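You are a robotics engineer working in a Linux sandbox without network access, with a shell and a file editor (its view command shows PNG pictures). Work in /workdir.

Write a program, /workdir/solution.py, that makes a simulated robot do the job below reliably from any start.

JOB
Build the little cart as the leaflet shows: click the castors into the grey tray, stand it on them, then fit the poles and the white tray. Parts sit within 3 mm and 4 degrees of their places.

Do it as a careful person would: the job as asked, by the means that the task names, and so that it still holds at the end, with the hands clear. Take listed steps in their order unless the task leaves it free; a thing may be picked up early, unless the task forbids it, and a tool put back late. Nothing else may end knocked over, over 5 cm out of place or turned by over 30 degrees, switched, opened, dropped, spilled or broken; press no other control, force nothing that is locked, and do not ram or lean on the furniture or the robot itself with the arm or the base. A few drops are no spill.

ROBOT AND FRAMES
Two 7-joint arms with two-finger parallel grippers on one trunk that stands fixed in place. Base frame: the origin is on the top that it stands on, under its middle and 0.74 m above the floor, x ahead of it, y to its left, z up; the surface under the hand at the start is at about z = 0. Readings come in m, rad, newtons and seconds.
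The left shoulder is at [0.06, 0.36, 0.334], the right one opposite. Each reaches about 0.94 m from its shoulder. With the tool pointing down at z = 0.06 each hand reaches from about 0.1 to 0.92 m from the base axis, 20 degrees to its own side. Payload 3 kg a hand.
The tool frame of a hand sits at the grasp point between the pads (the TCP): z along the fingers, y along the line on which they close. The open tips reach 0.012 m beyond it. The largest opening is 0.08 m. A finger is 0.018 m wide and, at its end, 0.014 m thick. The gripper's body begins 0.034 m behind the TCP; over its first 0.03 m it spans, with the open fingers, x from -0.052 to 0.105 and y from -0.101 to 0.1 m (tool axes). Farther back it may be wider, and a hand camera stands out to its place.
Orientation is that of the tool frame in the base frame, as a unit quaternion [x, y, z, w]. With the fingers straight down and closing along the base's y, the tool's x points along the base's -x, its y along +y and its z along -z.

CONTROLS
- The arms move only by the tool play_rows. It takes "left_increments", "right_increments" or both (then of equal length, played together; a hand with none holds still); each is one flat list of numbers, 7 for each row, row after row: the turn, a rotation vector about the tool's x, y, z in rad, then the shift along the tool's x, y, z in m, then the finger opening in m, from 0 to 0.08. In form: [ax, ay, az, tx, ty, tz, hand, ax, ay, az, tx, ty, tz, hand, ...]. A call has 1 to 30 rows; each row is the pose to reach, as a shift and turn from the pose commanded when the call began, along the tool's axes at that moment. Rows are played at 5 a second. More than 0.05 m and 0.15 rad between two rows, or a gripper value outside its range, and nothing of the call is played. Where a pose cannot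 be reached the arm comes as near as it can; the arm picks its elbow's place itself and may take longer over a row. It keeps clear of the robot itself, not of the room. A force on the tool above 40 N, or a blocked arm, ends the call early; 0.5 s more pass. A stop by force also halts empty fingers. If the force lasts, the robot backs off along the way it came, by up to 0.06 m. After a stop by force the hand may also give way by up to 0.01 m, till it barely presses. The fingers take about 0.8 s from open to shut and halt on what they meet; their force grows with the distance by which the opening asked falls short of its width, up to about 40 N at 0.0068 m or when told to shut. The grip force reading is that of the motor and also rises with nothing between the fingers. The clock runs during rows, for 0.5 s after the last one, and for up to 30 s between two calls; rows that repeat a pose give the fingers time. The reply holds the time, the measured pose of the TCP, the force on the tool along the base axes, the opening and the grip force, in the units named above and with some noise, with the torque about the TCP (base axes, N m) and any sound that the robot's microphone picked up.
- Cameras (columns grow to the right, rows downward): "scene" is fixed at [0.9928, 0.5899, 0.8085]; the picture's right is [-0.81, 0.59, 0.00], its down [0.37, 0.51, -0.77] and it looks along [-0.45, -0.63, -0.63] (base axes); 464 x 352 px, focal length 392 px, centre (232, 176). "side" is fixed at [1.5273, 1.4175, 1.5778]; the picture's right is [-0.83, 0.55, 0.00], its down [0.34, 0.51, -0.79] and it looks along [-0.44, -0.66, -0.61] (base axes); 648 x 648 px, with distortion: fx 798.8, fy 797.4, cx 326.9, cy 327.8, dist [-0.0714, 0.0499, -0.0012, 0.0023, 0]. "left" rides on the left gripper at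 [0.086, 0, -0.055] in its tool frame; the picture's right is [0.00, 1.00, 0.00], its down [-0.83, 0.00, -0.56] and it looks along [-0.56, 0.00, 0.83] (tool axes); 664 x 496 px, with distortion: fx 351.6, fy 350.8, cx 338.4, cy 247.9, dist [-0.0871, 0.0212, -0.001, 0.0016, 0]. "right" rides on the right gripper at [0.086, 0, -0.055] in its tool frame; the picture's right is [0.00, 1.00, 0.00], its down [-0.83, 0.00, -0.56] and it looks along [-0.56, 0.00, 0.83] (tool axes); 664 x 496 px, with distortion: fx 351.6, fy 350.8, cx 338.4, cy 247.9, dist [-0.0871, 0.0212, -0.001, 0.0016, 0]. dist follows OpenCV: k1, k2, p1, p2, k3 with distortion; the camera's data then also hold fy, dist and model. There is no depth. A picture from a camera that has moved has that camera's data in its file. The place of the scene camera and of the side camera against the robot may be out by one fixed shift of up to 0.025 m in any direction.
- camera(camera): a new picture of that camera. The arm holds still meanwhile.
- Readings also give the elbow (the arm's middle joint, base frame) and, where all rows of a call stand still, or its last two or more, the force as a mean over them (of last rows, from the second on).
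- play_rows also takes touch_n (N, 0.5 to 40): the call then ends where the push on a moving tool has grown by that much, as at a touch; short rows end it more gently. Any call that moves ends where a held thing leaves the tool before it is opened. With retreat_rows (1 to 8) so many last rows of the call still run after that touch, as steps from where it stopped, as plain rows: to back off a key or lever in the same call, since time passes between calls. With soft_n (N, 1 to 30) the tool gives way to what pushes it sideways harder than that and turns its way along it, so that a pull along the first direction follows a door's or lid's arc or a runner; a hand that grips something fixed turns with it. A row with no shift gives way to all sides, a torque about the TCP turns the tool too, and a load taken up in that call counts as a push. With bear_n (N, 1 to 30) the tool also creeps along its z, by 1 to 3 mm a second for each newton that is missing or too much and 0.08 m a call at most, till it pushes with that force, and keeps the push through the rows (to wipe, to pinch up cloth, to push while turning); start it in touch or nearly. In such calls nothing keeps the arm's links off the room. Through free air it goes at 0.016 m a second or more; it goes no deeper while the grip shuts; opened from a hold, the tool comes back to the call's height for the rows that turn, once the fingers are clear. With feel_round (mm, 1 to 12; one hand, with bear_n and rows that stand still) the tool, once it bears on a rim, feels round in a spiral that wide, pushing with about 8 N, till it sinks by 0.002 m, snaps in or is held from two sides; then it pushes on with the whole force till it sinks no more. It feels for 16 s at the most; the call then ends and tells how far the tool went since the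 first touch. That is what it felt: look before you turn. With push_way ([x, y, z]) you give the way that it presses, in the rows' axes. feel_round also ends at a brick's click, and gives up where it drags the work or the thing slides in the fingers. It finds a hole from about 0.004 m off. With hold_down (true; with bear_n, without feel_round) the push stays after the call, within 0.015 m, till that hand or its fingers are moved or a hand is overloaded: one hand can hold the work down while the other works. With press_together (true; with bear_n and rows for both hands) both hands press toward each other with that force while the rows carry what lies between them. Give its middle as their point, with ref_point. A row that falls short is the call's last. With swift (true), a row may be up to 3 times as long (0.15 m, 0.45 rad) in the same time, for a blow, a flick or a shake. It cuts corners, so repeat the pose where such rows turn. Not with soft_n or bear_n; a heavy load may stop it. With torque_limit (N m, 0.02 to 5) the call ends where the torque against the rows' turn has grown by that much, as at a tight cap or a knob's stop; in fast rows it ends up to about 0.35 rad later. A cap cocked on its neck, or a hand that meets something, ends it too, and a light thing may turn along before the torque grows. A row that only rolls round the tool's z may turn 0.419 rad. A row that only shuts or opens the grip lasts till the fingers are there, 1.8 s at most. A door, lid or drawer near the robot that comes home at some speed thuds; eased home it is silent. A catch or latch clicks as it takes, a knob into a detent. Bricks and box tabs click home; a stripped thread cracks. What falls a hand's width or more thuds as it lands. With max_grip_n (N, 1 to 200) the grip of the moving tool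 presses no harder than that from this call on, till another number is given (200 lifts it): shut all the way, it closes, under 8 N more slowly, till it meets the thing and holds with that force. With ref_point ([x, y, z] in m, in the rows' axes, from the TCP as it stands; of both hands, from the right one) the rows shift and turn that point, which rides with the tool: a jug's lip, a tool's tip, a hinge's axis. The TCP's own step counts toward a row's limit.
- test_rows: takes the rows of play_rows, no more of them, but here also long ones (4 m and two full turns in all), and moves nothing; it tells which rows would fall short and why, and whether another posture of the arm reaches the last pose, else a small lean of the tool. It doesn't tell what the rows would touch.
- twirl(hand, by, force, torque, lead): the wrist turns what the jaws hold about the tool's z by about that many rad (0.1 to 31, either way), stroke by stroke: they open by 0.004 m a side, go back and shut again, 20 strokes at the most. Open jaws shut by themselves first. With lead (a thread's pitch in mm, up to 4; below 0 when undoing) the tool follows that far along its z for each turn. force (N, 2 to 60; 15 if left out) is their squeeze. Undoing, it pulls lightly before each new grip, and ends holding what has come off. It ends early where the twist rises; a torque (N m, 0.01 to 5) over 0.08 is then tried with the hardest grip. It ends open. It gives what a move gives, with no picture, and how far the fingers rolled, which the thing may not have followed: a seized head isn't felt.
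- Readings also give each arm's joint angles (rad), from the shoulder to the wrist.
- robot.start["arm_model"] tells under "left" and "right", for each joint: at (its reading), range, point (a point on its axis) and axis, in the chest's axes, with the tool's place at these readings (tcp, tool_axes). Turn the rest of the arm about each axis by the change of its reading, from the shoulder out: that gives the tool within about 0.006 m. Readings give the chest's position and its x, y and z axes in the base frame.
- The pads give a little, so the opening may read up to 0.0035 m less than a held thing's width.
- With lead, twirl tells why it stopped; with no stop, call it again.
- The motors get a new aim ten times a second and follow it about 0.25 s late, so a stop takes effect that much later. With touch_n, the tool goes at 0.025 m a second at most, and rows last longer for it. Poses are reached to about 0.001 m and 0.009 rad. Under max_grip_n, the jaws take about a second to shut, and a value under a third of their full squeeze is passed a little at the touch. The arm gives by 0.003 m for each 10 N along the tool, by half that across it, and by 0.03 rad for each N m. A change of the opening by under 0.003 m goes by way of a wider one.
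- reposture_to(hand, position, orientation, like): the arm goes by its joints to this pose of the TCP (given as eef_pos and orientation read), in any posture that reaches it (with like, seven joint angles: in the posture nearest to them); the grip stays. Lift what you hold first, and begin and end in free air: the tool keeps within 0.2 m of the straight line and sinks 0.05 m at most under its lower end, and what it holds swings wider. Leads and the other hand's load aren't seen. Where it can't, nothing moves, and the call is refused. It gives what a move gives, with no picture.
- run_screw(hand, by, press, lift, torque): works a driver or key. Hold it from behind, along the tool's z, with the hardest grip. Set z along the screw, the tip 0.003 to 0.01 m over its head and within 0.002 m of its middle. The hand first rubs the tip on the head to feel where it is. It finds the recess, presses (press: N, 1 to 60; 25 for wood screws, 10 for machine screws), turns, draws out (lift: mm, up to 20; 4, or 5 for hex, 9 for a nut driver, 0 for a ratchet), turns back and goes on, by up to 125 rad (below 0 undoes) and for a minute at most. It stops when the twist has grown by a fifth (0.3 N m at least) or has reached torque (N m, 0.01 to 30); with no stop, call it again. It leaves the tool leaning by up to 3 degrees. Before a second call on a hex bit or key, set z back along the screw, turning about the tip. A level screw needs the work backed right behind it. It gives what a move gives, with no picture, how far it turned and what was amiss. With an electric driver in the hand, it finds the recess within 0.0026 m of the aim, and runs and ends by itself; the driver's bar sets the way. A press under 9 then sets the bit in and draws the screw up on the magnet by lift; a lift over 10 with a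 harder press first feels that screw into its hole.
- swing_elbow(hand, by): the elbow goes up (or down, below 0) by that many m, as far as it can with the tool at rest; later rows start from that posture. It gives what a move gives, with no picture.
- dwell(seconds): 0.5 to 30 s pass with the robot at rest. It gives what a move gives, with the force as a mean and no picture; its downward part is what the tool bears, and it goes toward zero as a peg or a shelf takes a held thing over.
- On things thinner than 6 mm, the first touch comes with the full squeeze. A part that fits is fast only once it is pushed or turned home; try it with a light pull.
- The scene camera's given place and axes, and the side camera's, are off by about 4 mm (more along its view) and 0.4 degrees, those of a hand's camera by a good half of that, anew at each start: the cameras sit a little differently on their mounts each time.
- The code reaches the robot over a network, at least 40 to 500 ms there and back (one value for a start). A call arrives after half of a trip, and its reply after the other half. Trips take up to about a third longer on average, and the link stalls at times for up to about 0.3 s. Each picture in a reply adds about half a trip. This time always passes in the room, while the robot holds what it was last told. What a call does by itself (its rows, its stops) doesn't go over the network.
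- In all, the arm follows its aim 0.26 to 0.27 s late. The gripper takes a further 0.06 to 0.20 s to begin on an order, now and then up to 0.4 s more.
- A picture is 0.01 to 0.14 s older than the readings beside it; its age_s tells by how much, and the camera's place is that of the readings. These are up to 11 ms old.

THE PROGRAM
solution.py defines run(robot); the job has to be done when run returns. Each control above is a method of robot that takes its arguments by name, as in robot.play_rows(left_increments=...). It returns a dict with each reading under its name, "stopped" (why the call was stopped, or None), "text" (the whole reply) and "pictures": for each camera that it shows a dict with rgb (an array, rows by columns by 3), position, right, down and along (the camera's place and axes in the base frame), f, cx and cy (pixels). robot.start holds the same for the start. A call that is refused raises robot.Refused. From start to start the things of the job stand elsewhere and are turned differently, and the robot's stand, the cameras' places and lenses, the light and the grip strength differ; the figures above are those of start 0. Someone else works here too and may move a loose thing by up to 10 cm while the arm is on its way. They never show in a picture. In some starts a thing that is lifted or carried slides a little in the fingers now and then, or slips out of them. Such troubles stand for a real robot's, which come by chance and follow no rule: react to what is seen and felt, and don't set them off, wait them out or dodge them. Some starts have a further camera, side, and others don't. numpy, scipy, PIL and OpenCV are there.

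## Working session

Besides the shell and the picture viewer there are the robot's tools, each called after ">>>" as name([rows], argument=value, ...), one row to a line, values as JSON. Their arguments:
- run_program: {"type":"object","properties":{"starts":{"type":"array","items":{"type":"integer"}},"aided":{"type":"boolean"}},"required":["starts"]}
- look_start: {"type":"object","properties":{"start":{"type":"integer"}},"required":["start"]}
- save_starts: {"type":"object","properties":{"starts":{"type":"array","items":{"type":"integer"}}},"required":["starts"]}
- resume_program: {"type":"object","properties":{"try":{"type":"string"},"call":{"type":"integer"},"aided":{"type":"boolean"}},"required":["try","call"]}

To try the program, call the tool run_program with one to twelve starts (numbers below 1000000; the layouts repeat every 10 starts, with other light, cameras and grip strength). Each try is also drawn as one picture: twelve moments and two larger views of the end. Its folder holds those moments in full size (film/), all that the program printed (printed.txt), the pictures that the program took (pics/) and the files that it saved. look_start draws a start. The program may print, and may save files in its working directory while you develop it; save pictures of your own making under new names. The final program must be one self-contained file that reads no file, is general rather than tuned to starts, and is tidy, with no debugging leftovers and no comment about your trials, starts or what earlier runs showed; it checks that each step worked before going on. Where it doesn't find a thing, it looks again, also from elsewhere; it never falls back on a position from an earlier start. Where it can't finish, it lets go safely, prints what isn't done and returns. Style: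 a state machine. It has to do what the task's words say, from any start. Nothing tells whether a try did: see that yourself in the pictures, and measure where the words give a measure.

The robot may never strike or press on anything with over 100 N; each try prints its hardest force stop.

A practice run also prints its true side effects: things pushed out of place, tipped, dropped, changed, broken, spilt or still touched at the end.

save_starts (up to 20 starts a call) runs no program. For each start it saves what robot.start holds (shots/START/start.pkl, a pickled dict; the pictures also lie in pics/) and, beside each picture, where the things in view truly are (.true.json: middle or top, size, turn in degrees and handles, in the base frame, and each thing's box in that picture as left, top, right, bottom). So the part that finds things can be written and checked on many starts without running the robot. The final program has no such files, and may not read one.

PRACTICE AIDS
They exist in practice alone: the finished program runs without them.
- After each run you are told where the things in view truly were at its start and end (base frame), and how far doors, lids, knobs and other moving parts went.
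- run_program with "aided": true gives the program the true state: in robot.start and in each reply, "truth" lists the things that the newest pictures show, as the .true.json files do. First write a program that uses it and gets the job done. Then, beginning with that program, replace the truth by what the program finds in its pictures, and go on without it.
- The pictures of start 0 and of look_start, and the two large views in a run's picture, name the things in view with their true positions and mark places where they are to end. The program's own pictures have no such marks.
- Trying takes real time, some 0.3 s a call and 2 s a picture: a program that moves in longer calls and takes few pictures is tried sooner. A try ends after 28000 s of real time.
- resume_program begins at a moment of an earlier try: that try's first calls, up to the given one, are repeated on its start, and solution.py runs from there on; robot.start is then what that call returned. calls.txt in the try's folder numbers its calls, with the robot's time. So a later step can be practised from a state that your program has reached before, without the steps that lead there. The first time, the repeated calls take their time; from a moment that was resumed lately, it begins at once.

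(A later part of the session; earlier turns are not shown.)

```bash
cd /workdir && cat > lst.py <<'E'
import json,pickle,glob,sys
import numpy as np
for s in range(20):
    d=pickle.load(open(f'shots/{s}/start.pkl','rb'))
    print('==',s,list(d['pictures']),'L',d['left_eef_pos'],'R',d['right_eef_pos'],'chest',d['chest position'], 'scene',d['pictures']['scene']['position'], d['pictures']['scene']['rgb'].shape, d['pictures']['left']['rgb'].shape, d['pictures']['left']['f'])
    th={}
    for f in glob.glob(f'shots/{s}/pics/*.true.json'):
        for t in json.load(open(f))['things']:
            th[(t['name'],tuple(t['centre']))]=t
    for k in sorted(th):
        t=th[k]; print('   ',t['name'],t['centre'],t['size'],t['yaw'],t['tilt'],t['foot_top_z'],{a:b for a,b in t.items() if a not in('name','centre','size','yaw','tilt','foot_top_z','box')} or '')
E
python3 lst.py; python3 -c "import cv2,scipy,numpy;print(cv2.__version__,scipy.__version__,numpy.__version__)"; python3 -c "import matplotlib" ; python3 -c "import mujoco"; which gcc
```

```text
== 0 ['scene', 'right', 'left', 'side'] L [0.4767, -0.0912, 0.3553] R [0.4365, -0.5183, 0.3641] chest [-0.0001, -0.0001, 0.3339] scene [0.9928 0.5899 0.8085] (352, 464, 3) (496, 664, 3) 351.6
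    cart leaflet [0.175, -0.068, 0.133] [0.42, 0.193, 0.265] 90.0 0 [0.0, 0.265] 
    cart parts board [0.51, -0.403, 0.02] [0.19, 0.31, 0.039] 90.0 0 [0.0, 0.039] 
    cart pole [0.395, -0.443, 0.099] [0.016, 0.016, 0.18] 0.0 0 [0.009, 0.189] 
    cart pole [0.395, -0.363, 0.099] [0.016, 0.016, 0.18] 0.0 0 [0.009, 0.189] 
    cart pole [0.465, -0.443, 0.099] [0.016, 0.016, 0.18] 0.0 0 [0.009, 0.189] 
    cart pole [0.465, -0.363, 0.099] [0.016, 0.016, 0.18] 0.0 0 [0.009, 0.189] 
    castor [0.535, -0.363, 0.043] [0.036, 0.041, 0.059] 90.0 0 [0.013, 0.072] 
    castor [0.566, -0.53, 0.021] [0.036, 0.041, 0.059] -118.0 93 [-0.002, 0.043] 
    castor [0.615, -0.443, 0.043] [0.036, 0.041, 0.059] 90.0 0 [0.013, 0.072] 
    castor [0.615, -0.363, 0.043] [0.036, 0.041, 0.059] 90.0 0 [0.013, 0.072] 
    grey cart tray [0.459, -0.073, 0.021] [0.28, 0.19, 0.042] 84.0 0 [0.0, 0.042] 
    white cart tray [0.488, 0.26, 0.021] [0.28, 0.19, 0.041] 114.0 0 [0.0, 0.041] 
== 1 ['scene', 'right', 'left', 'side'] L [0.6025, -0.049, 0.2811] R [0.449, -0.5224, 0.2614] chest [-0.0, -0.0001, 0.334] scene [0.4688 0.7516 0.8134] (352, 464, 3) (496, 664, 3) 351.6
    cart parts board [0.51, -0.403, 0.02] [0.19, 0.31, 0.039] 90.0 0 [0.0, 0.039] 
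    cart pole [0.395, -0.443, 0.099] [0.016, 0.016, 0.18] 0.0 0 [0.009, 0.189] 
    cart pole [0.395, -0.363, 0.099] [0.016, 0.016, 0.18] 0.0 0 [0.009, 0.189] 
    cart pole [0.465, -0.443, 0.099] [0.016, 0.016, 0.18] 0.0 0 [0.009, 0.189] 
    cart pole [0.465, -0.363, 0.099] [0.016, 0.016, 0.18] 0.0 0 [0.009, 0.189] 
    castor [0.319, -0.521, 0.021] [0.036, 0.041, 0.059] 83.0 93 [-0.002, 0.043] 
    castor [0.535, -0.443, 0.043] [0.036, 0.041, 0.059] 90.0 0 [0.013, 0.072] 
    castor [0.615, -0.443, 0.043] [0.036, 0.041, 0.059] 90.0 0 [0.013, 0.072] 
    castor [0.709, -0.186, 0.021] [0.036, 0.041, 0.059] -6.0 101 [-0.004, 0.047] 
    grey cart tray [0.5, -0.093, 0.021] [0.28, 0.19, 0.042] 90.0 0 [0.0, 0.042] 
    white cart tray [0.497, 0.303, 0.021] [0.28, 0.19, 0.041] 136.0 0 [0.0, 0.041] 
== 2 ['scene', 'right', 'left', 'side'] L [0.613, -0.0188, 0.2823] R [0.4417, -0.4927, 0.3012] chest [-0.0001, -0.0001, 0.3341] scene [ 0.8849 -0.4891  0.9256] (352, 464, 3) (496, 664, 3) 351.6
    cart parts board [0.51, -0.403, 0.02] [0.19, 0.31, 0.039] 90.0 0 [0.0, 0.039] 
    cart pole [0.395, -0.443, 0.099] [0.016, 0.016, 0.18] 0.0 0 [0.009, 0.189] 
    cart pole [0.395, -0.363, 0.099] [0.016, 0.016, 0.18] 0.0 0 [0.009, 0.189] 
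    cart pole [0.465, -0.443, 0.099] [0.016, 0.016, 0.18] 0.0 0 [0.009, 0.189] 
    cart pole [0.465, -0.363, 0.099] [0.016, 0.016, 0.18] 0.0 0 [0.009, 0.189] 
    castor [0.535, -0.443, 0.043] [0.036, 0.041, 0.059] 90.0 0 [0.013, 0.072] 
    castor [0.535, -0.363, 0.043] [0.036, 0.041, 0.059] 90.0 0 [0.013, 0.072] 
    castor [0.615, -0.443, 0.043] [0.036, 0.041, 0.059] 90.0 0 [0.013, 0.072] 
    castor [0.615, -0.363, 0.043] [0.036, 0.041, 0.059] 90.0 0 [0.013, 0.072] 
    grey cart tray [0.483, -0.058, 0.021] [0.28, 0.19, 0.042] 84.0 0 [0.0, 0.042] 
    white cart tray [0.567, 0.244, 0.021] [0.28, 0.19, 0.041] 4.0 0 [0.0, 0.041] 
== 3 ['scene', 'right', 'left', 'side'] L [0.559, -0.0718, 0.3058] R [0.4219, -0.4601, 0.3312] chest [0.0001, -0.0001, 0.334] scene [1.0402 0.5478 0.8122] (352, 464, 3) (496, 664, 3) 351.6
    cart leaflet [0.161, -0.069, 0.133] [0.42, 0.193, 0.265] 89.0 0 [0.0, 0.265] 
    cart parts board [0.51, -0.403, 0.02] [0.19, 0.31, 0.039] 90.0 0 [0.0, 0.039] 
    cart pole [0.395, -0.443, 0.099] [0.016, 0.016, 0.18] 0.0 0 [0.009, 0.189] 
    cart pole [0.395, -0.363, 0.099] [0.016, 0.016, 0.18] 0.0 0 [0.009, 0.189] 
    cart pole [0.465, -0.443, 0.099] [0.016, 0.016, 0.18] 0.0 0 [0.009, 0.189] 
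    cart pole [0.465, -0.363, 0.099] [0.016, 0.016, 0.18] 0.0 0 [0.009, 0.189] 
    castor [0.328, -0.358, 0.016] [0.036, 0.041, 0.059] -99.0 45 [-0.02, 0.051] 
    castor [0.535, -0.443, 0.043] [0.036, 0.041, 0.059] 90.0 0 [0.013, 0.072] 
    castor [0.547, -0.617, 0.021] [0.036, 0.041, 0.059] -146.0 93 [-0.002, 0.043] 
    castor [0.615, -0.443, 0.043] [0.036, 0.041, 0.059] 90.0 0 [0.013, 0.072] 
    grey cart tray [0.489, -0.087, 0.021] [0.28, 0.19, 0.042] 90.0 0 [0.0, 0.042] 
    white cart tray [0.531, 0.264, 0.021] [0.28, 0.19, 0.041] 124.0 0 [0.0, 0.041] 
== 4 ['scene', 'right', 'left', 'side'] L [0.5641, -0.0822, 0.2618] R [0.3805, -0.5806, 0.3302] chest [0.0, 0.0, 0.3338] scene [1.1809 0.6209 0.6823] (352, 464, 3) (496, 664, 3) 351.6
    cart leaflet [0.201, -0.009, 0.133] [0.42, 0.193, 0.265] 91.0 0 [0.0, 0.265] 
    cart parts board [0.51, -0.403, 0.02] [0.19, 0.31, 0.039] 90.0 0 [0.0, 0.039] 
    cart pole [0.395, -0.443, 0.099] [0.016, 0.016, 0.18] 0.0 0 [0.009, 0.189] 
    cart pole [0.395, -0.363, 0.099] [0.016, 0.016, 0.18] 0.0 0 [0.009, 0.189] 
    cart pole [0.465, -0.443, 0.099] [0.016, 0.016, 0.18] 0.0 0 [0.009, 0.189] 
    cart pole [0.465, -0.363, 0.099] [0.016, 0.016, 0.18] 0.0 0 [0.009, 0.189] 
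    castor [0.535, -0.443, 0.043] [0.036, 0.041, 0.059] 90.0 0 [0.013, 0.072] 
    castor [0.535, -0.363, 0.043] [0.036, 0.041, 0.059] 90.0 0 [0.013, 0.072] 
    castor [0.615, -0.443, 0.043] [0.036, 0.041, 0.059] 90.0 0 [0.013, 0.072] 
    castor [0.615, -0.363, 0.043] [0.036, 0.041, 0.059] 90.0 0 [0.013, 0.072] 
    grey cart tray [0.468, -0.078, 0.021] [0.28, 0.19, 0.042] 91.0 0 [0.0, 0.042] 
    white cart tray [0.512, 0.326, 0.021] [0.28, 0.19, 0.041] 25.0 0 [0.0, 0.041] 
== 5 ['scene', 'right', 'left', 'side'] L [0.5657, -0.0889, 0.3153] R [0.4274, -0.5424, 0.3119] chest [0.0001, 0.0, 0.3339] scene [0.9951 0.6418 0.7512] (352, 464, 3) (496, 664, 3) 351.6
    cart leaflet [0.185, -0.087, 0.133] [0.42, 0.193, 0.265] 89.0 0 [0.0, 0.265] 
    cart parts board [0.51, -0.403, 0.02] [0.19, 0.31, 0.039] 90.0 0 [0.0, 0.039] 
    cart pole [0.395, -0.443, 0.099] [0.016, 0.016, 0.18] 0.0 0 [0.009, 0.189] 
    cart pole [0.395, -0.363, 0.099] [0.016, 0.016, 0.18] 0.0 0 [0.009, 0.189] 
    cart pole [0.465, -0.443, 0.099] [0.016, 0.016, 0.18] 0.0 0 [0.009, 0.189] 
    cart pole [0.465, -0.363, 0.099] [0.016, 0.016, 0.18] 0.0 0 [0.009, 0.189] 
    castor [0.445, -0.504, 0.022] [0.036, 0.041, 0.059] -2.0 29 [-0.013, 0.058] 
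    castor [0.535, -0.363, 0.043] [0.036, 0.041, 0.059] 90.0 0 [0.013, 0.072] 
    castor [0.615, -0.443, 0.043] [0.036, 0.041, 0.059] 90.0 0 [0.013, 0.072] 
    castor [0.694, -0.425, 0.021] [0.036, 0.041, 0.059] 179.0 93 [-0.002, 0.043] 
    grey cart tray [0.459, -0.08, 0.021] [0.28, 0.19, 0.042] 90.0 0 [0.0, 0.042] 
    white cart tray [0.569, 0.298, 0.021] [0.28, 0.19, 0.041] -114.0 0 [0.0, 0.041] 
== 6 ['scene', 'right', 'left', 'side'] L [0.5219, -0.023, 0.367] R [0.4661, -0.4838, 0.3025] chest [-0.0001, -0.0001, 0.334] scene [1.3735 0.9318 1.3434] (352, 464, 3) (496, 664, 3) 351.6
    cart leaflet [0.17, -0.046, 0.133] [0.42, 0.193, 0.265] 90.0 0 [0.0, 0.265] 
    cart parts board [0.51, -0.403, 0.02] [0.19, 0.31, 0.039] 90.0 0 [0.0, 0.039] 
    cart pole [0.395, -0.443, 0.099] [0.016, 0.016, 0.18] 0.0 0 [0.009, 0.189] 
    cart pole [0.395, -0.363, 0.099] [0.016, 0.016, 0.18] 0.0 0 [0.009, 0.189] 
    cart pole [0.465, -0.443, 0.099] [0.016, 0.016, 0.18] 0.0 0 [0.009, 0.189] 
    cart pole [0.465, -0.363, 0.099] [0.016, 0.016, 0.18] 0.0 0 [0.009, 0.189] 
    castor [0.365, -0.616, 0.021] [0.036, 0.041, 0.059] 133.0 93 [-0.002, 0.043] 
    castor [0.535, -0.363, 0.043] [0.036, 0.041, 0.059] 90.0 0 [0.013, 0.072] 
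    castor [0.615, -0.443, 0.043] [0.036, 0.041, 0.059] 90.0 0 [0.013, 0.072] 
    castor [0.615, -0.363, 0.043] [0.036, 0.041, 0.059] 90.0 0 [0.013, 0.072] 
    grey cart tray [0.5, -0.093, 0.021] [0.28, 0.19, 0.042] 90.0 0 [0.0, 0.042] 
    white cart tray [0.446, 0.237, 0.021] [0.28, 0.19, 0.041] 9.0 0 [0.0, 0.041] 
== 7 ['scene', 'right', 'left', 'side'] L [0.5854, -0.0231, 0.3395] R [0.3745, -0.5577, 0.2826] chest [-0.0001, -0.0001, 0.334] scene [ 1.066  -0.6172  0.8754] (352, 464, 3) (496, 664, 3) 351.6
    cart parts board [0.51, -0.453, 0.02] [0.19, 0.31, 0.039] 90.0 0 [0.0, 0.039] 
    cart pole [0.395, -0.493, 0.099] [0.016, 0.016, 0.18] 0.0 0 [0.009, 0.189] 
    cart pole [0.395, -0.413, 0.099] [0.016, 0.016, 0.18] 0.0 0 [0.009, 0.189] 
    cart pole [0.465, -0.493, 0.099] [0.016, 0.016, 0.18] 0.0 0 [0.009, 0.189] 
    cart pole [0.465, -0.413, 0.099] [0.016, 0.016, 0.18] 0.0 0 [0.009, 0.189] 
    castor [0.449, -0.553, 0.022] [0.036, 0.041, 0.059] -5.0 28 [-0.013, 0.058] 
    castor [0.535, -0.493, 0.043] [0.036, 0.041, 0.059] 90.0 0 [0.013, 0.072] 
    castor [0.571, -0.332, 0.021] [0.036, 0.041, 0.059] 82.0 101 [-0.004, 0.047] 
    castor [0.615, -0.493, 0.043] [0.036, 0.041, 0.059] 90.0 0 [0.013, 0.072] 
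    grey cart tray [0.471, -0.125, 0.021] [0.28, 0.19, 0.042] 88.0 0 [0.0, 0.042] 
    white cart tray [0.464, 0.212, 0.021] [0.28, 0.19, 0.041] -176.0 0 [0.0, 0.041] 
== 8 ['scene', 'right', 'left', 'side'] L [0.5318, -0.0472, 0.3312] R [0.4508, -0.5173, 0.3699] chest [0.0, -0.0001, 0.3341] scene [0.8667 0.6982 0.7075] (352, 464, 3) (496, 664, 3) 351.6
    cart leaflet [0.213, 0.02, 0.133] [0.42, 0.193, 0.265] 94.0 0 [0.0, 0.265] 
    cart parts board [0.51, -0.403, 0.02] [0.19, 0.31, 0.039] 90.0 0 [0.0, 0.039] 
    cart pole [0.395, -0.443, 0.099] [0.016, 0.016, 0.18] 0.0 0 [0.009, 0.189] 
    cart pole [0.395, -0.363, 0.099] [0.016, 0.016, 0.18] 0.0 0 [0.009, 0.189] 
    cart pole [0.465, -0.443, 0.099] [0.016, 0.016, 0.18] 0.0 0 [0.009, 0.189] 
    cart pole [0.465, -0.363, 0.099] [0.016, 0.016, 0.18] 0.0 0 [0.009, 0.189] 
    castor [0.535, -0.443, 0.043] [0.036, 0.041, 0.059] 90.0 0 [0.013, 0.072] 
    castor [0.559, -0.554, 0.021] [0.036, 0.041, 0.059] -120.0 93 [-0.002, 0.043] 
    castor [0.615, -0.443, 0.043] [0.036, 0.041, 0.059] 90.0 0 [0.013, 0.072] 
    castor [0.615, -0.363, 0.043] [0.036, 0.041, 0.059] 90.0 0 [0.013, 0.072] 
    grey cart tray [0.469, -0.074, 0.021] [0.28, 0.19, 0.042] 88.0 0 [0.0, 0.042] 
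    white cart tray [0.573, 0.276, 0.021] [0.28, 0.19, 0.041] -81.0 0 [0.0, 0.041] 
== 9 ['scene', 'right', 'left', 'side'] L [0.5527, -0.0896, 0.317] R [0.3573, -0.4325, 0.3146] chest [-0.0, 0.0002, 0.334] scene [1.0375 0.6316 0.6674] (352, 464, 3) (496, 664, 3) 351.6
    cart leaflet [0.186, -0.062, 0.133] [0.42, 0.193, 0.265] 90.0 0 [0.0, 0.265] 
    cart parts board [0.51, -0.403, 0.02] [0.19, 0.31, 0.039] 90.0 0 [0.0, 0.039] 
    cart pole [0.395, -0.443, 0.099] [0.016, 0.016, 0.18] 0.0 0 [0.009, 0.189] 
    cart pole [0.395, -0.363, 0.099] [0.016, 0.016, 0.18] 0.0 0 [0.009, 0.189] 
    cart pole [0.465, -0.443, 0.099] [0.016, 0.016, 0.18] 0.0 0 [0.009, 0.189] 
    cart pole [0.465, -0.363, 0.099] [0.016, 0.016, 0.18] 0.0 0 [0.009, 0.189] 
    castor [0.366, -0.599, 0.021] [0.036, 0.041, 0.059] 131.0 101 [-0.004, 0.047] 
    castor [0.535, -0.443, 0.043] [0.036, 0.041, 0.059] 90.0 0 [0.013, 0.072] 
    castor [0.615, -0.443, 0.043] [0.036, 0.041, 0.059] 90.0 0 [0.013, 0.072] 
    castor [0.615, -0.363, 0.043] [0.036, 0.041, 0.059] 90.0 0 [0.013, 0.072] 
    grey cart tray [0.474, -0.077, 0.021] [0.28, 0.19, 0.042] 87.0 0 [0.0, 0.042] 
    white cart tray [0.513, 0.248, 0.021] [0.28, 0.19, 0.041] -100.0 0 [0.0, 0.041] 
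== 10 ['scene', 'right', 'left', 'side'] L [0.5984, -0.0589, 0.2733] R [0.3537, -0.5442, 0.2998] chest [-0.0001, 0.0001, 0.3341] scene [0.3307 1.0513 0.8986] (352, 464, 3) (496, 664, 3) 351.6
    cart parts board [0.51, -0.403, 0.02] [0.19, 0.31, 0.039] 90.0 0 [0.0, 0.039] 
    cart pole [0.395, -0.443, 0.099] [0.016, 0.016, 0.18] 0.0 0 [0.009, 0.189] 
    cart pole [0.395, -0.363, 0.099] [0.016, 0.016, 0.18] 0.0 0 [0.009, 0.189] 
    cart pole [0.465, -0.443, 0.099] [0.016, 0.016, 0.18] 0.0 0 [0.009, 0.189] 
    cart pole [0.465, -0.363, 0.099] [0.016, 0.016, 0.18] 0.0 0 [0.009, 0.189] 
    castor [0.535, -0.363, 0.043] [0.036, 0.041, 0.059] 90.0 0 [0.013, 0.072] 
    castor [0.566, -0.53, 0.021] [0.036, 0.041, 0.059] -118.0 93 [-0.002, 0.043] 
    castor [0.615, -0.443, 0.043] [0.036, 0.041, 0.059] 90.0 0 [0.013, 0.072] 
    castor [0.615, -0.363, 0.043] [0.036, 0.041, 0.059] 90.0 0 [0.013, 0.072] 
    grey cart tray [0.459, -0.073, 0.021] [0.28, 0.19, 0.042] 84.0 0 [0.0, 0.042] 
    white cart tray [0.488, 0.26, 0.021] [0.28, 0.19, 0.041] 114.0 0 [0.0, 0.041] 
== 11 ['scene', 'right', 'left', 'side'] L [0.516, -0.0098, 0.2736] R [0.3791, -0.3957, 0.3428] chest [-0.0001, -0.0001, 0.3339] scene [1.0466 0.6541 0.7422] (352, 464, 3) (496, 664, 3) 351.6
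    cart leaflet [0.17, -0.068, 0.133] [0.42, 0.193, 0.265] 86.0 0 [0.0, 0.265] 
    cart parts board [0.51, -0.403, 0.02] [0.19, 0.31, 0.039] 90.0 0 [0.0, 0.039] 
    cart pole [0.395, -0.443, 0.099] [0.016, 0.016, 0.18] 0.0 0 [0.009, 0.189] 
    cart pole [0.395, -0.363, 0.099] [0.016, 0.016, 0.18] 0.0 0 [0.009, 0.189] 
    cart pole [0.465, -0.443, 0.099] [0.016, 0.016, 0.18] 0.0 0 [0.009, 0.189] 
    cart pole [0.465, -0.363, 0.099] [0.016, 0.016, 0.18] 0.0 0 [0.009, 0.189] 
    castor [0.319, -0.521, 0.021] [0.036, 0.041, 0.059] 83.0 93 [-0.002, 0.043] 
    castor [0.535, -0.443, 0.043] [0.036, 0.041, 0.059] 90.0 0 [0.013, 0.072] 
    castor [0.615, -0.443, 0.043] [0.036, 0.041, 0.059] 90.0 0 [0.013, 0.072] 
    castor [0.709, -0.186, 0.021] [0.036, 0.041, 0.059] -6.0 101 [-0.004, 0.047] 
    grey cart tray [0.5, -0.093, 0.021] [0.28, 0.19, 0.042] 90.0 0 [0.0, 0.042] 
    white cart tray [0.497, 0.303, 0.021] [0.28, 0.19, 0.041] 136.0 0 [0.0, 0.041] 
== 12 ['scene', 'right', 'left', 'side'] L [0.4845, -0.019, 0.3547] R [0.4026, -0.5185, 0.3367] chest [0.0, 0.0, 0.3341] scene [1.032  1.2142 1.1165] (352, 464, 3) (496, 664, 3) 351.6
    cart leaflet [0.181, -0.009, 0.133] [0.42, 0.193, 0.265] 96.0 0 [0.0, 0.265] 
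    cart parts board [0.51, -0.403, 0.02] [0.19, 0.31, 0.039] 90.0 0 [0.0, 0.039] 
    cart pole [0.395, -0.443, 0.099] [0.016, 0.016, 0.18] 0.0 0 [0.009, 0.189] 
    cart pole [0.395, -0.363, 0.099] [0.016, 0.016, 0.18] 0.0 0 [0.009, 0.189] 
    cart pole [0.465, -0.443, 0.099] [0.016, 0.016, 0.18] 0.0 0 [0.009, 0.189] 
    cart pole [0.465, -0.363, 0.099] [0.016, 0.016, 0.18] 0.0 0 [0.009, 0.189] 
    castor [0.535, -0.443, 0.043] [0.036, 0.041, 0.059] 90.0 0 [0.013, 0.072] 
    castor [0.535, -0.363, 0.043] [0.036, 0.041, 0.059] 90.0 0 [0.013, 0.072] 
    castor [0.615, -0.443, 0.043] [0.036, 0.041, 0.059] 90.0 0 [0.013, 0.072] 
    castor [0.615, -0.363, 0.043] [0.036, 0.041, 0.059] 90.0 0 [0.013, 0.072] 
    grey cart tray [0.483, -0.058, 0.021] [0.28, 0.19, 0.042] 84.0 0 [0.0, 0.042] 
    white cart tray [0.567, 0.244, 0.021] [0.28, 0.19, 0.041] 4.0 0 [0.0, 0.041] 
== 13 ['scene', 'right', 'left', 'side'] L [0.5584, -0.0412, 0.3633] R [0.4215, -0.5091, 0.3161] chest [0.0001, 0.0, 0.3339] scene [1.002  0.4947 0.8905] (352, 464, 3) (496, 664, 3) 351.6
    cart parts board [0.51, -0.403, 0.02] [0.19, 0.31, 0.039] 90.0 0 [0.0, 0.039] 
    cart pole [0.395, -0.443, 0.099] [0.016, 0.016, 0.18] 0.0 0 [0.009, 0.189] 
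    cart pole [0.395, -0.363, 0.099] [0.016, 0.016, 0.18] 0.0 0 [0.009, 0.189] 
    cart pole [0.465, -0.443, 0.099] [0.016, 0.016, 0.18] 0.0 0 [0.009, 0.189] 
    cart pole [0.465, -0.363, 0.099] [0.016, 0.016, 0.18] 0.0 0 [0.009, 0.189] 
    castor [0.328, -0.358, 0.016] [0.036, 0.041, 0.059] -99.0 45 [-0.02, 0.051] 
    castor [0.535, -0.443, 0.043] [0.036, 0.041, 0.059] 90.0 0 [0.013, 0.072] 
    castor [0.547, -0.617, 0.021] [0.036, 0.041, 0.059] -146.0 93 [-0.002, 0.043] 
    castor [0.615, -0.443, 0.043] [0.036, 0.041, 0.059] 90.0 0 [0.013, 0.072] 
    grey cart tray [0.489, -0.087, 0.021] [0.28, 0.19, 0.042] 90.0 0 [0.0, 0.042] 
    white cart tray [0.531, 0.264, 0.021] [0.28, 0.19, 0.041] 124.0 0 [0.0, 0.041] 
== 14 ['scene', 'right', 'left', 'side'] L [0.5081, -0.0766, 0.3576] R [0.328, -0.4805, 0.3399] chest [0.0, 0.0, 0.3339] scene [1.1173 0.646  1.2319] (352, 464, 3) (496, 664, 3) 351.6
    cart leaflet [0.201, -0.009, 0.133] [0.42, 0.193, 0.265] 91.0 0 [0.0, 0.265] 
    cart parts board [0.51, -0.403, 0.02] [0.19, 0.31, 0.039] 90.0 0 [0.0, 0.039] 
    cart pole [0.395, -0.443, 0.099] [0.016, 0.016, 0.18] 0.0 0 [0.009, 0.189] 
    cart pole [0.395, -0.363, 0.099] [0.016, 0.016, 0.18] 0.0 0 [0.009, 0.189] 
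    cart pole [0.465, -0.443, 0.099] [0.016, 0.016, 0.18] 0.0 0 [0.009, 0.189] 
    cart pole [0.465, -0.363, 0.099] [0.016, 0.016, 0.18] 0.0 0 [0.009, 0.189] 
    castor [0.535, -0.443, 0.043] [0.036, 0.041, 0.059] 90.0 0 [0.013, 0.072] 
    castor [0.535, -0.363, 0.043] [0.036, 0.041, 0.059] 90.0 0 [0.013, 0.072] 
    castor [0.615, -0.443, 0.043] [0.036, 0.041, 0.059] 90.0 0 [0.013, 0.072] 
    castor [0.615, -0.363, 0.043] [0.036, 0.041, 0.059] 90.0 0 [0.013, 0.072] 
    grey cart tray [0.468, -0.078, 0.021] [0.28, 0.19, 0.042] 91.0 0 [0.0, 0.042] 
    white cart tray [0.512, 0.326, 0.021] [0.28, 0.19, 0.041] 25.0 0 [0.0, 0.041] 
== 15 ['scene', 'right', 'left', 'side'] L [0.5536, -0.0675, 0.3554] R [0.3928, -0.4798, 0.2995] chest [-0.0001, 0.0, 0.334] scene [ 1.0237 -0.5117  0.9159] (352, 464, 3) (496, 664, 3) 351.6
    cart parts board [0.51, -0.403, 0.02] [0.19, 0.31, 0.039] 90.0 0 [0.0, 0.039] 
    cart pole [0.395, -0.443, 0.099] [0.016, 0.016, 0.18] 0.0 0 [0.009, 0.189] 
    cart pole [0.395, -0.363, 0.099] [0.016, 0.016, 0.18] 0.0 0 [0.009, 0.189] 
    cart pole [0.465, -0.443, 0.099] [0.016, 0.016, 0.18] 0.0 0 [0.009, 0.189] 
    cart pole [0.465, -0.363, 0.099] [0.016, 0.016, 0.18] 0.0 0 [0.009, 0.189] 
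    castor [0.445, -0.504, 0.022] [0.036, 0.041, 0.059] -2.0 29 [-0.013, 0.058] 
    castor [0.535, -0.363, 0.043] [0.036, 0.041, 0.059] 90.0 0 [0.013, 0.072] 
    castor [0.615, -0.443, 0.043] [0.036, 0.041, 0.059] 90.0 0 [0.013, 0.072] 
    castor [0.694, -0.425, 0.021] [0.036, 0.041, 0.059] 179.0 93 [-0.002, 0.043] 
    grey cart tray [0.459, -0.08, 0.021] [0.28, 0.19, 0.042] 90.0 0 [0.0, 0.042] 
    white cart tray [0.569, 0.298, 0.021] [0.28, 0.19, 0.041] -114.0 0 [0.0, 0.041] 
== 16 ['scene', 'right', 'left', 'side'] L [0.557, -0.006, 0.2622] R [0.3539, -0.4426, 0.3379] chest [0.0001, 0.0, 0.3341] scene [1.1685 0.8295 1.5441] (352, 464, 3) (496, 664, 3) 351.6
    cart leaflet [0.17, -0.046, 0.133] [0.42, 0.193, 0.265] 90.0 0 [0.0, 0.265] 
    cart parts board [0.51, -0.403, 0.02] [0.19, 0.31, 0.039] 90.0 0 [0.0, 0.039] 
    cart pole [0.395, -0.443, 0.099] [0.016, 0.016, 0.18] 0.0 0 [0.009, 0.189] 
    cart pole [0.395, -0.363, 0.099] [0.016, 0.016, 0.18] 0.0 0 [0.009, 0.189] 
    cart pole [0.465, -0.443, 0.099] [0.016, 0.016, 0.18] 0.0 0 [0.009, 0.189] 
    cart pole [0.465, -0.363, 0.099] [0.016, 0.016, 0.18] 0.0 0 [0.009, 0.189] 
    castor [0.365, -0.616, 0.021] [0.036, 0.041, 0.059] 133.0 93 [-0.002, 0.043] 
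    castor [0.535, -0.363, 0.043] [0.036, 0.041, 0.059] 90.0 0 [0.013, 0.072] 
    castor [0.615, -0.443, 0.043] [0.036, 0.041, 0.059] 90.0 0 [0.013, 0.072] 
    castor [0.615, -0.363, 0.043] [0.036, 0.041, 0.059] 90.0 0 [0.013, 0.072] 
    grey cart tray [0.5, -0.093, 0.021] [0.28, 0.19, 0.042] 90.0 0 [0.0, 0.042] 
    white cart tray [0.446, 0.237, 0.021] [0.28, 0.19, 0.041] 9.0 0 [0.0, 0.041] 
== 17 ['scene', 'right', 'left', 'side'] L [0.4852, -0.0105, 0.3618] R [0.3371, -0.4897, 0.3279] chest [0.0002, 0.0001, 0.3342] scene [ 1.0338 -0.5999  0.9097] (352, 464, 3) (496, 664, 3) 351.6
    cart leaflet [0.188, -0.03, 0.133] [0.42, 0.193, 0.265] 94.0 0 [0.0, 0.265] 
    cart parts board [0.51, -0.453, 0.02] [0.19, 0.31, 0.039] 90.0 0 [0.0, 0.039] 
    cart pole [0.395, -0.493, 0.099] [0.016, 0.016, 0.18] 0.0 0 [0.009, 0.189] 
    cart pole [0.395, -0.413, 0.099] [0.016, 0.016, 0.18] 0.0 0 [0.009, 0.189] 
    cart pole [0.465, -0.493, 0.099] [0.016, 0.016, 0.18] 0.0 0 [0.009, 0.189] 
    cart pole [0.465, -0.413, 0.099] [0.016, 0.016, 0.18] 0.0 0 [0.009, 0.189] 
    castor [0.449, -0.553, 0.022] [0.036, 0.041, 0.059] -5.0 28 [-0.013, 0.058] 
    castor [0.535, -0.493, 0.043] [0.036, 0.041, 0.059] 90.0 0 [0.013, 0.072] 
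    castor [0.571, -0.332, 0.021] [0.036, 0.041, 0.059] 82.0 101 [-0.004, 0.047] 
    castor [0.615, -0.493, 0.043] [0.036, 0.041, 0.059] 90.0 0 [0.013, 0.072] 
    grey cart tray [0.471, -0.125, 0.021] [0.28, 0.19, 0.042] 88.0 0 [0.0, 0.042] 
    white cart tray [0.464, 0.212, 0.021] [0.28, 0.19, 0.041] -176.0 0 [0.0, 0.041] 
== 18 ['scene', 'right', 'left', 'side'] L [0.5388, -0.0692, 0.3504] R [0.4309, -0.5243, 0.329] chest [0.0, 0.0001, 0.3342] scene [0.8767 0.6661 0.7482] (352, 464, 3) (496, 664, 3) 351.6
    cart leaflet [0.213, 0.02, 0.133] [0.42, 0.193, 0.265] 94.0 0 [0.0, 0.265] 
    cart parts board [0.51, -0.403, 0.02] [0.19, 0.31, 0.039] 90.0 0 [0.0, 0.039] 
    cart pole [0.395, -0.443, 0.099] [0.016, 0.016, 0.18] 0.0 0 [0.009, 0.189] 
    cart pole [0.395, -0.363, 0.099] [0.016, 0.016, 0.18] 0.0 0 [0.009, 0.189] 
    cart pole [0.465, -0.443, 0.099] [0.016, 0.016, 0.18] 0.0 0 [0.009, 0.189] 
    cart pole [0.465, -0.363, 0.099] [0.016, 0.016, 0.18] 0.0 0 [0.009, 0.189] 
    castor [0.535, -0.443, 0.043] [0.036, 0.041, 0.059] 90.0 0 [0.013, 0.072] 
    castor [0.559, -0.554, 0.021] [0.036, 0.041, 0.059] -120.0 93 [-0.002, 0.043] 
    castor [0.615, -0.443, 0.043] [0.036, 0.041, 0.059] 90.0 0 [0.013, 0.072] 
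    castor [0.615, -0.363, 0.043] [0.036, 0.041, 0.059] 90.0 0 [0.013, 0.072] 
    grey cart tray [0.469, -0.074, 0.021] [0.28, 0.19, 0.042] 88.0 0 [0.0, 0.042] 
    white cart tray [0.573, 0.276, 0.021] [0.28, 0.19, 0.041] -81.0 0 [0.0, 0.041] 
== 19 ['scene', 'right', 'left', 'side'] L [0.6287, -0.0031, 0.3019] R [0.3929, -0.4874, 0.3158] chest [-0.0001, -0.0001, 0.3337] scene [0.3796 0.6361 0.8229] (352, 464, 3) (496, 664, 3) 351.6
    cart parts board [0.51, -0.403, 0.02] [0.19, 0.31, 0.039] 90.0 0 [0.0, 0.039] 
    cart pole [0.395, -0.443, 0.099] [0.016, 0.016, 0.18] 0.0 0 [0.009, 0.189] 
    cart pole [0.395, -0.363, 0.099] [0.016, 0.016, 0.18] 0.0 0 [0.009, 0.189] 
    cart pole [0.465, -0.443, 0.099] [0.016, 0.016, 0.18] 0.0 0 [0.009, 0.189] 
    cart pole [0.465, -0.363, 0.099] [0.016, 0.016, 0.18] 0.0 0 [0.009, 0.189] 
    castor [0.366, -0.599, 0.021] [0.036, 0.041, 0.059] 131.0 101 [-0.004, 0.047] 
    castor [0.535, -0.443, 0.043] [0.036, 0.041, 0.059] 90.0 0 [0.013, 0.072] 
    castor [0.615, -0.443, 0.043] [0.036, 0.041, 0.059] 90.0 0 [0.013, 0.072] 
    castor [0.615, -0.363, 0.043] [0.036, 0.041, 0.059] 90.0 0 [0.013, 0.072] 
    grey cart tray [0.474, -0.077, 0.021] [0.28, 0.19, 0.042] 87.0 0 [0.0, 0.042] 
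    white cart tray [0.513, 0.248, 0.021] [0.28, 0.19, 0.041] -100.0 0 [0.0, 0.041] 
4.12.0 1.16.1 2.3.5Traceback (most recent call last):
  File "<string>", line 1, in <module>
    import matplotlib
ModuleNotFoundError: No module named 'matplotlib'
which: no gcc in (/usr/local/sbin:/usr/local/bin:/usr/sbin:/usr/bin:/sbin:/bin)
```

```bash
cd /workdir && mkdir -p v && cat > mont.py <<'E'
import sys,cv2,numpy as np
def mont(files,out,cols=3,scale=1.0,size=None):
    ims=[cv2.imread(f) if isinstance(f,str) else f for f in files]
    ims=[i for i in ims if i is not None]
    if scale!=1: ims=[cv2.resize(i,None,fx=scale,fy=scale,interpolation=cv2.INTER_AREA if scale<1 else cv2.INTER_CUBIC) for i in ims]
    h=max(i.shape[0] for i in ims);w=max(i.shape[1] for i in ims)
    rows=(len(ims)+cols-1)//cols
    M=np.zeros((rows*h,cols*w,3),np.uint8)
    for k,i in enumerate(ims):
        M[k//cols*h:k//cols*h+i.shape[0],k%cols*w:k%cols*w+i.shape[1]]=i
    cv2.imwrite(out,M)
if __name__=='__main__':
    mont(sys.argv[4:],sys.argv[1],int(sys.argv[2]),float(sys.argv[3]))
E
python3 mont.py v/scenes.png 4 1 shots/{0,1,2,3,4,5,6,7,8,9,10,11}/pics/000_scene.png
python3 mont.py v/rights.png 3 1 shots/{1,2,3,5,7,9}/pics/000_right.png
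python3 mont.py v/s0.png 1 3 shots/0/pics/000_scene.png
```

```text
(no output)
```

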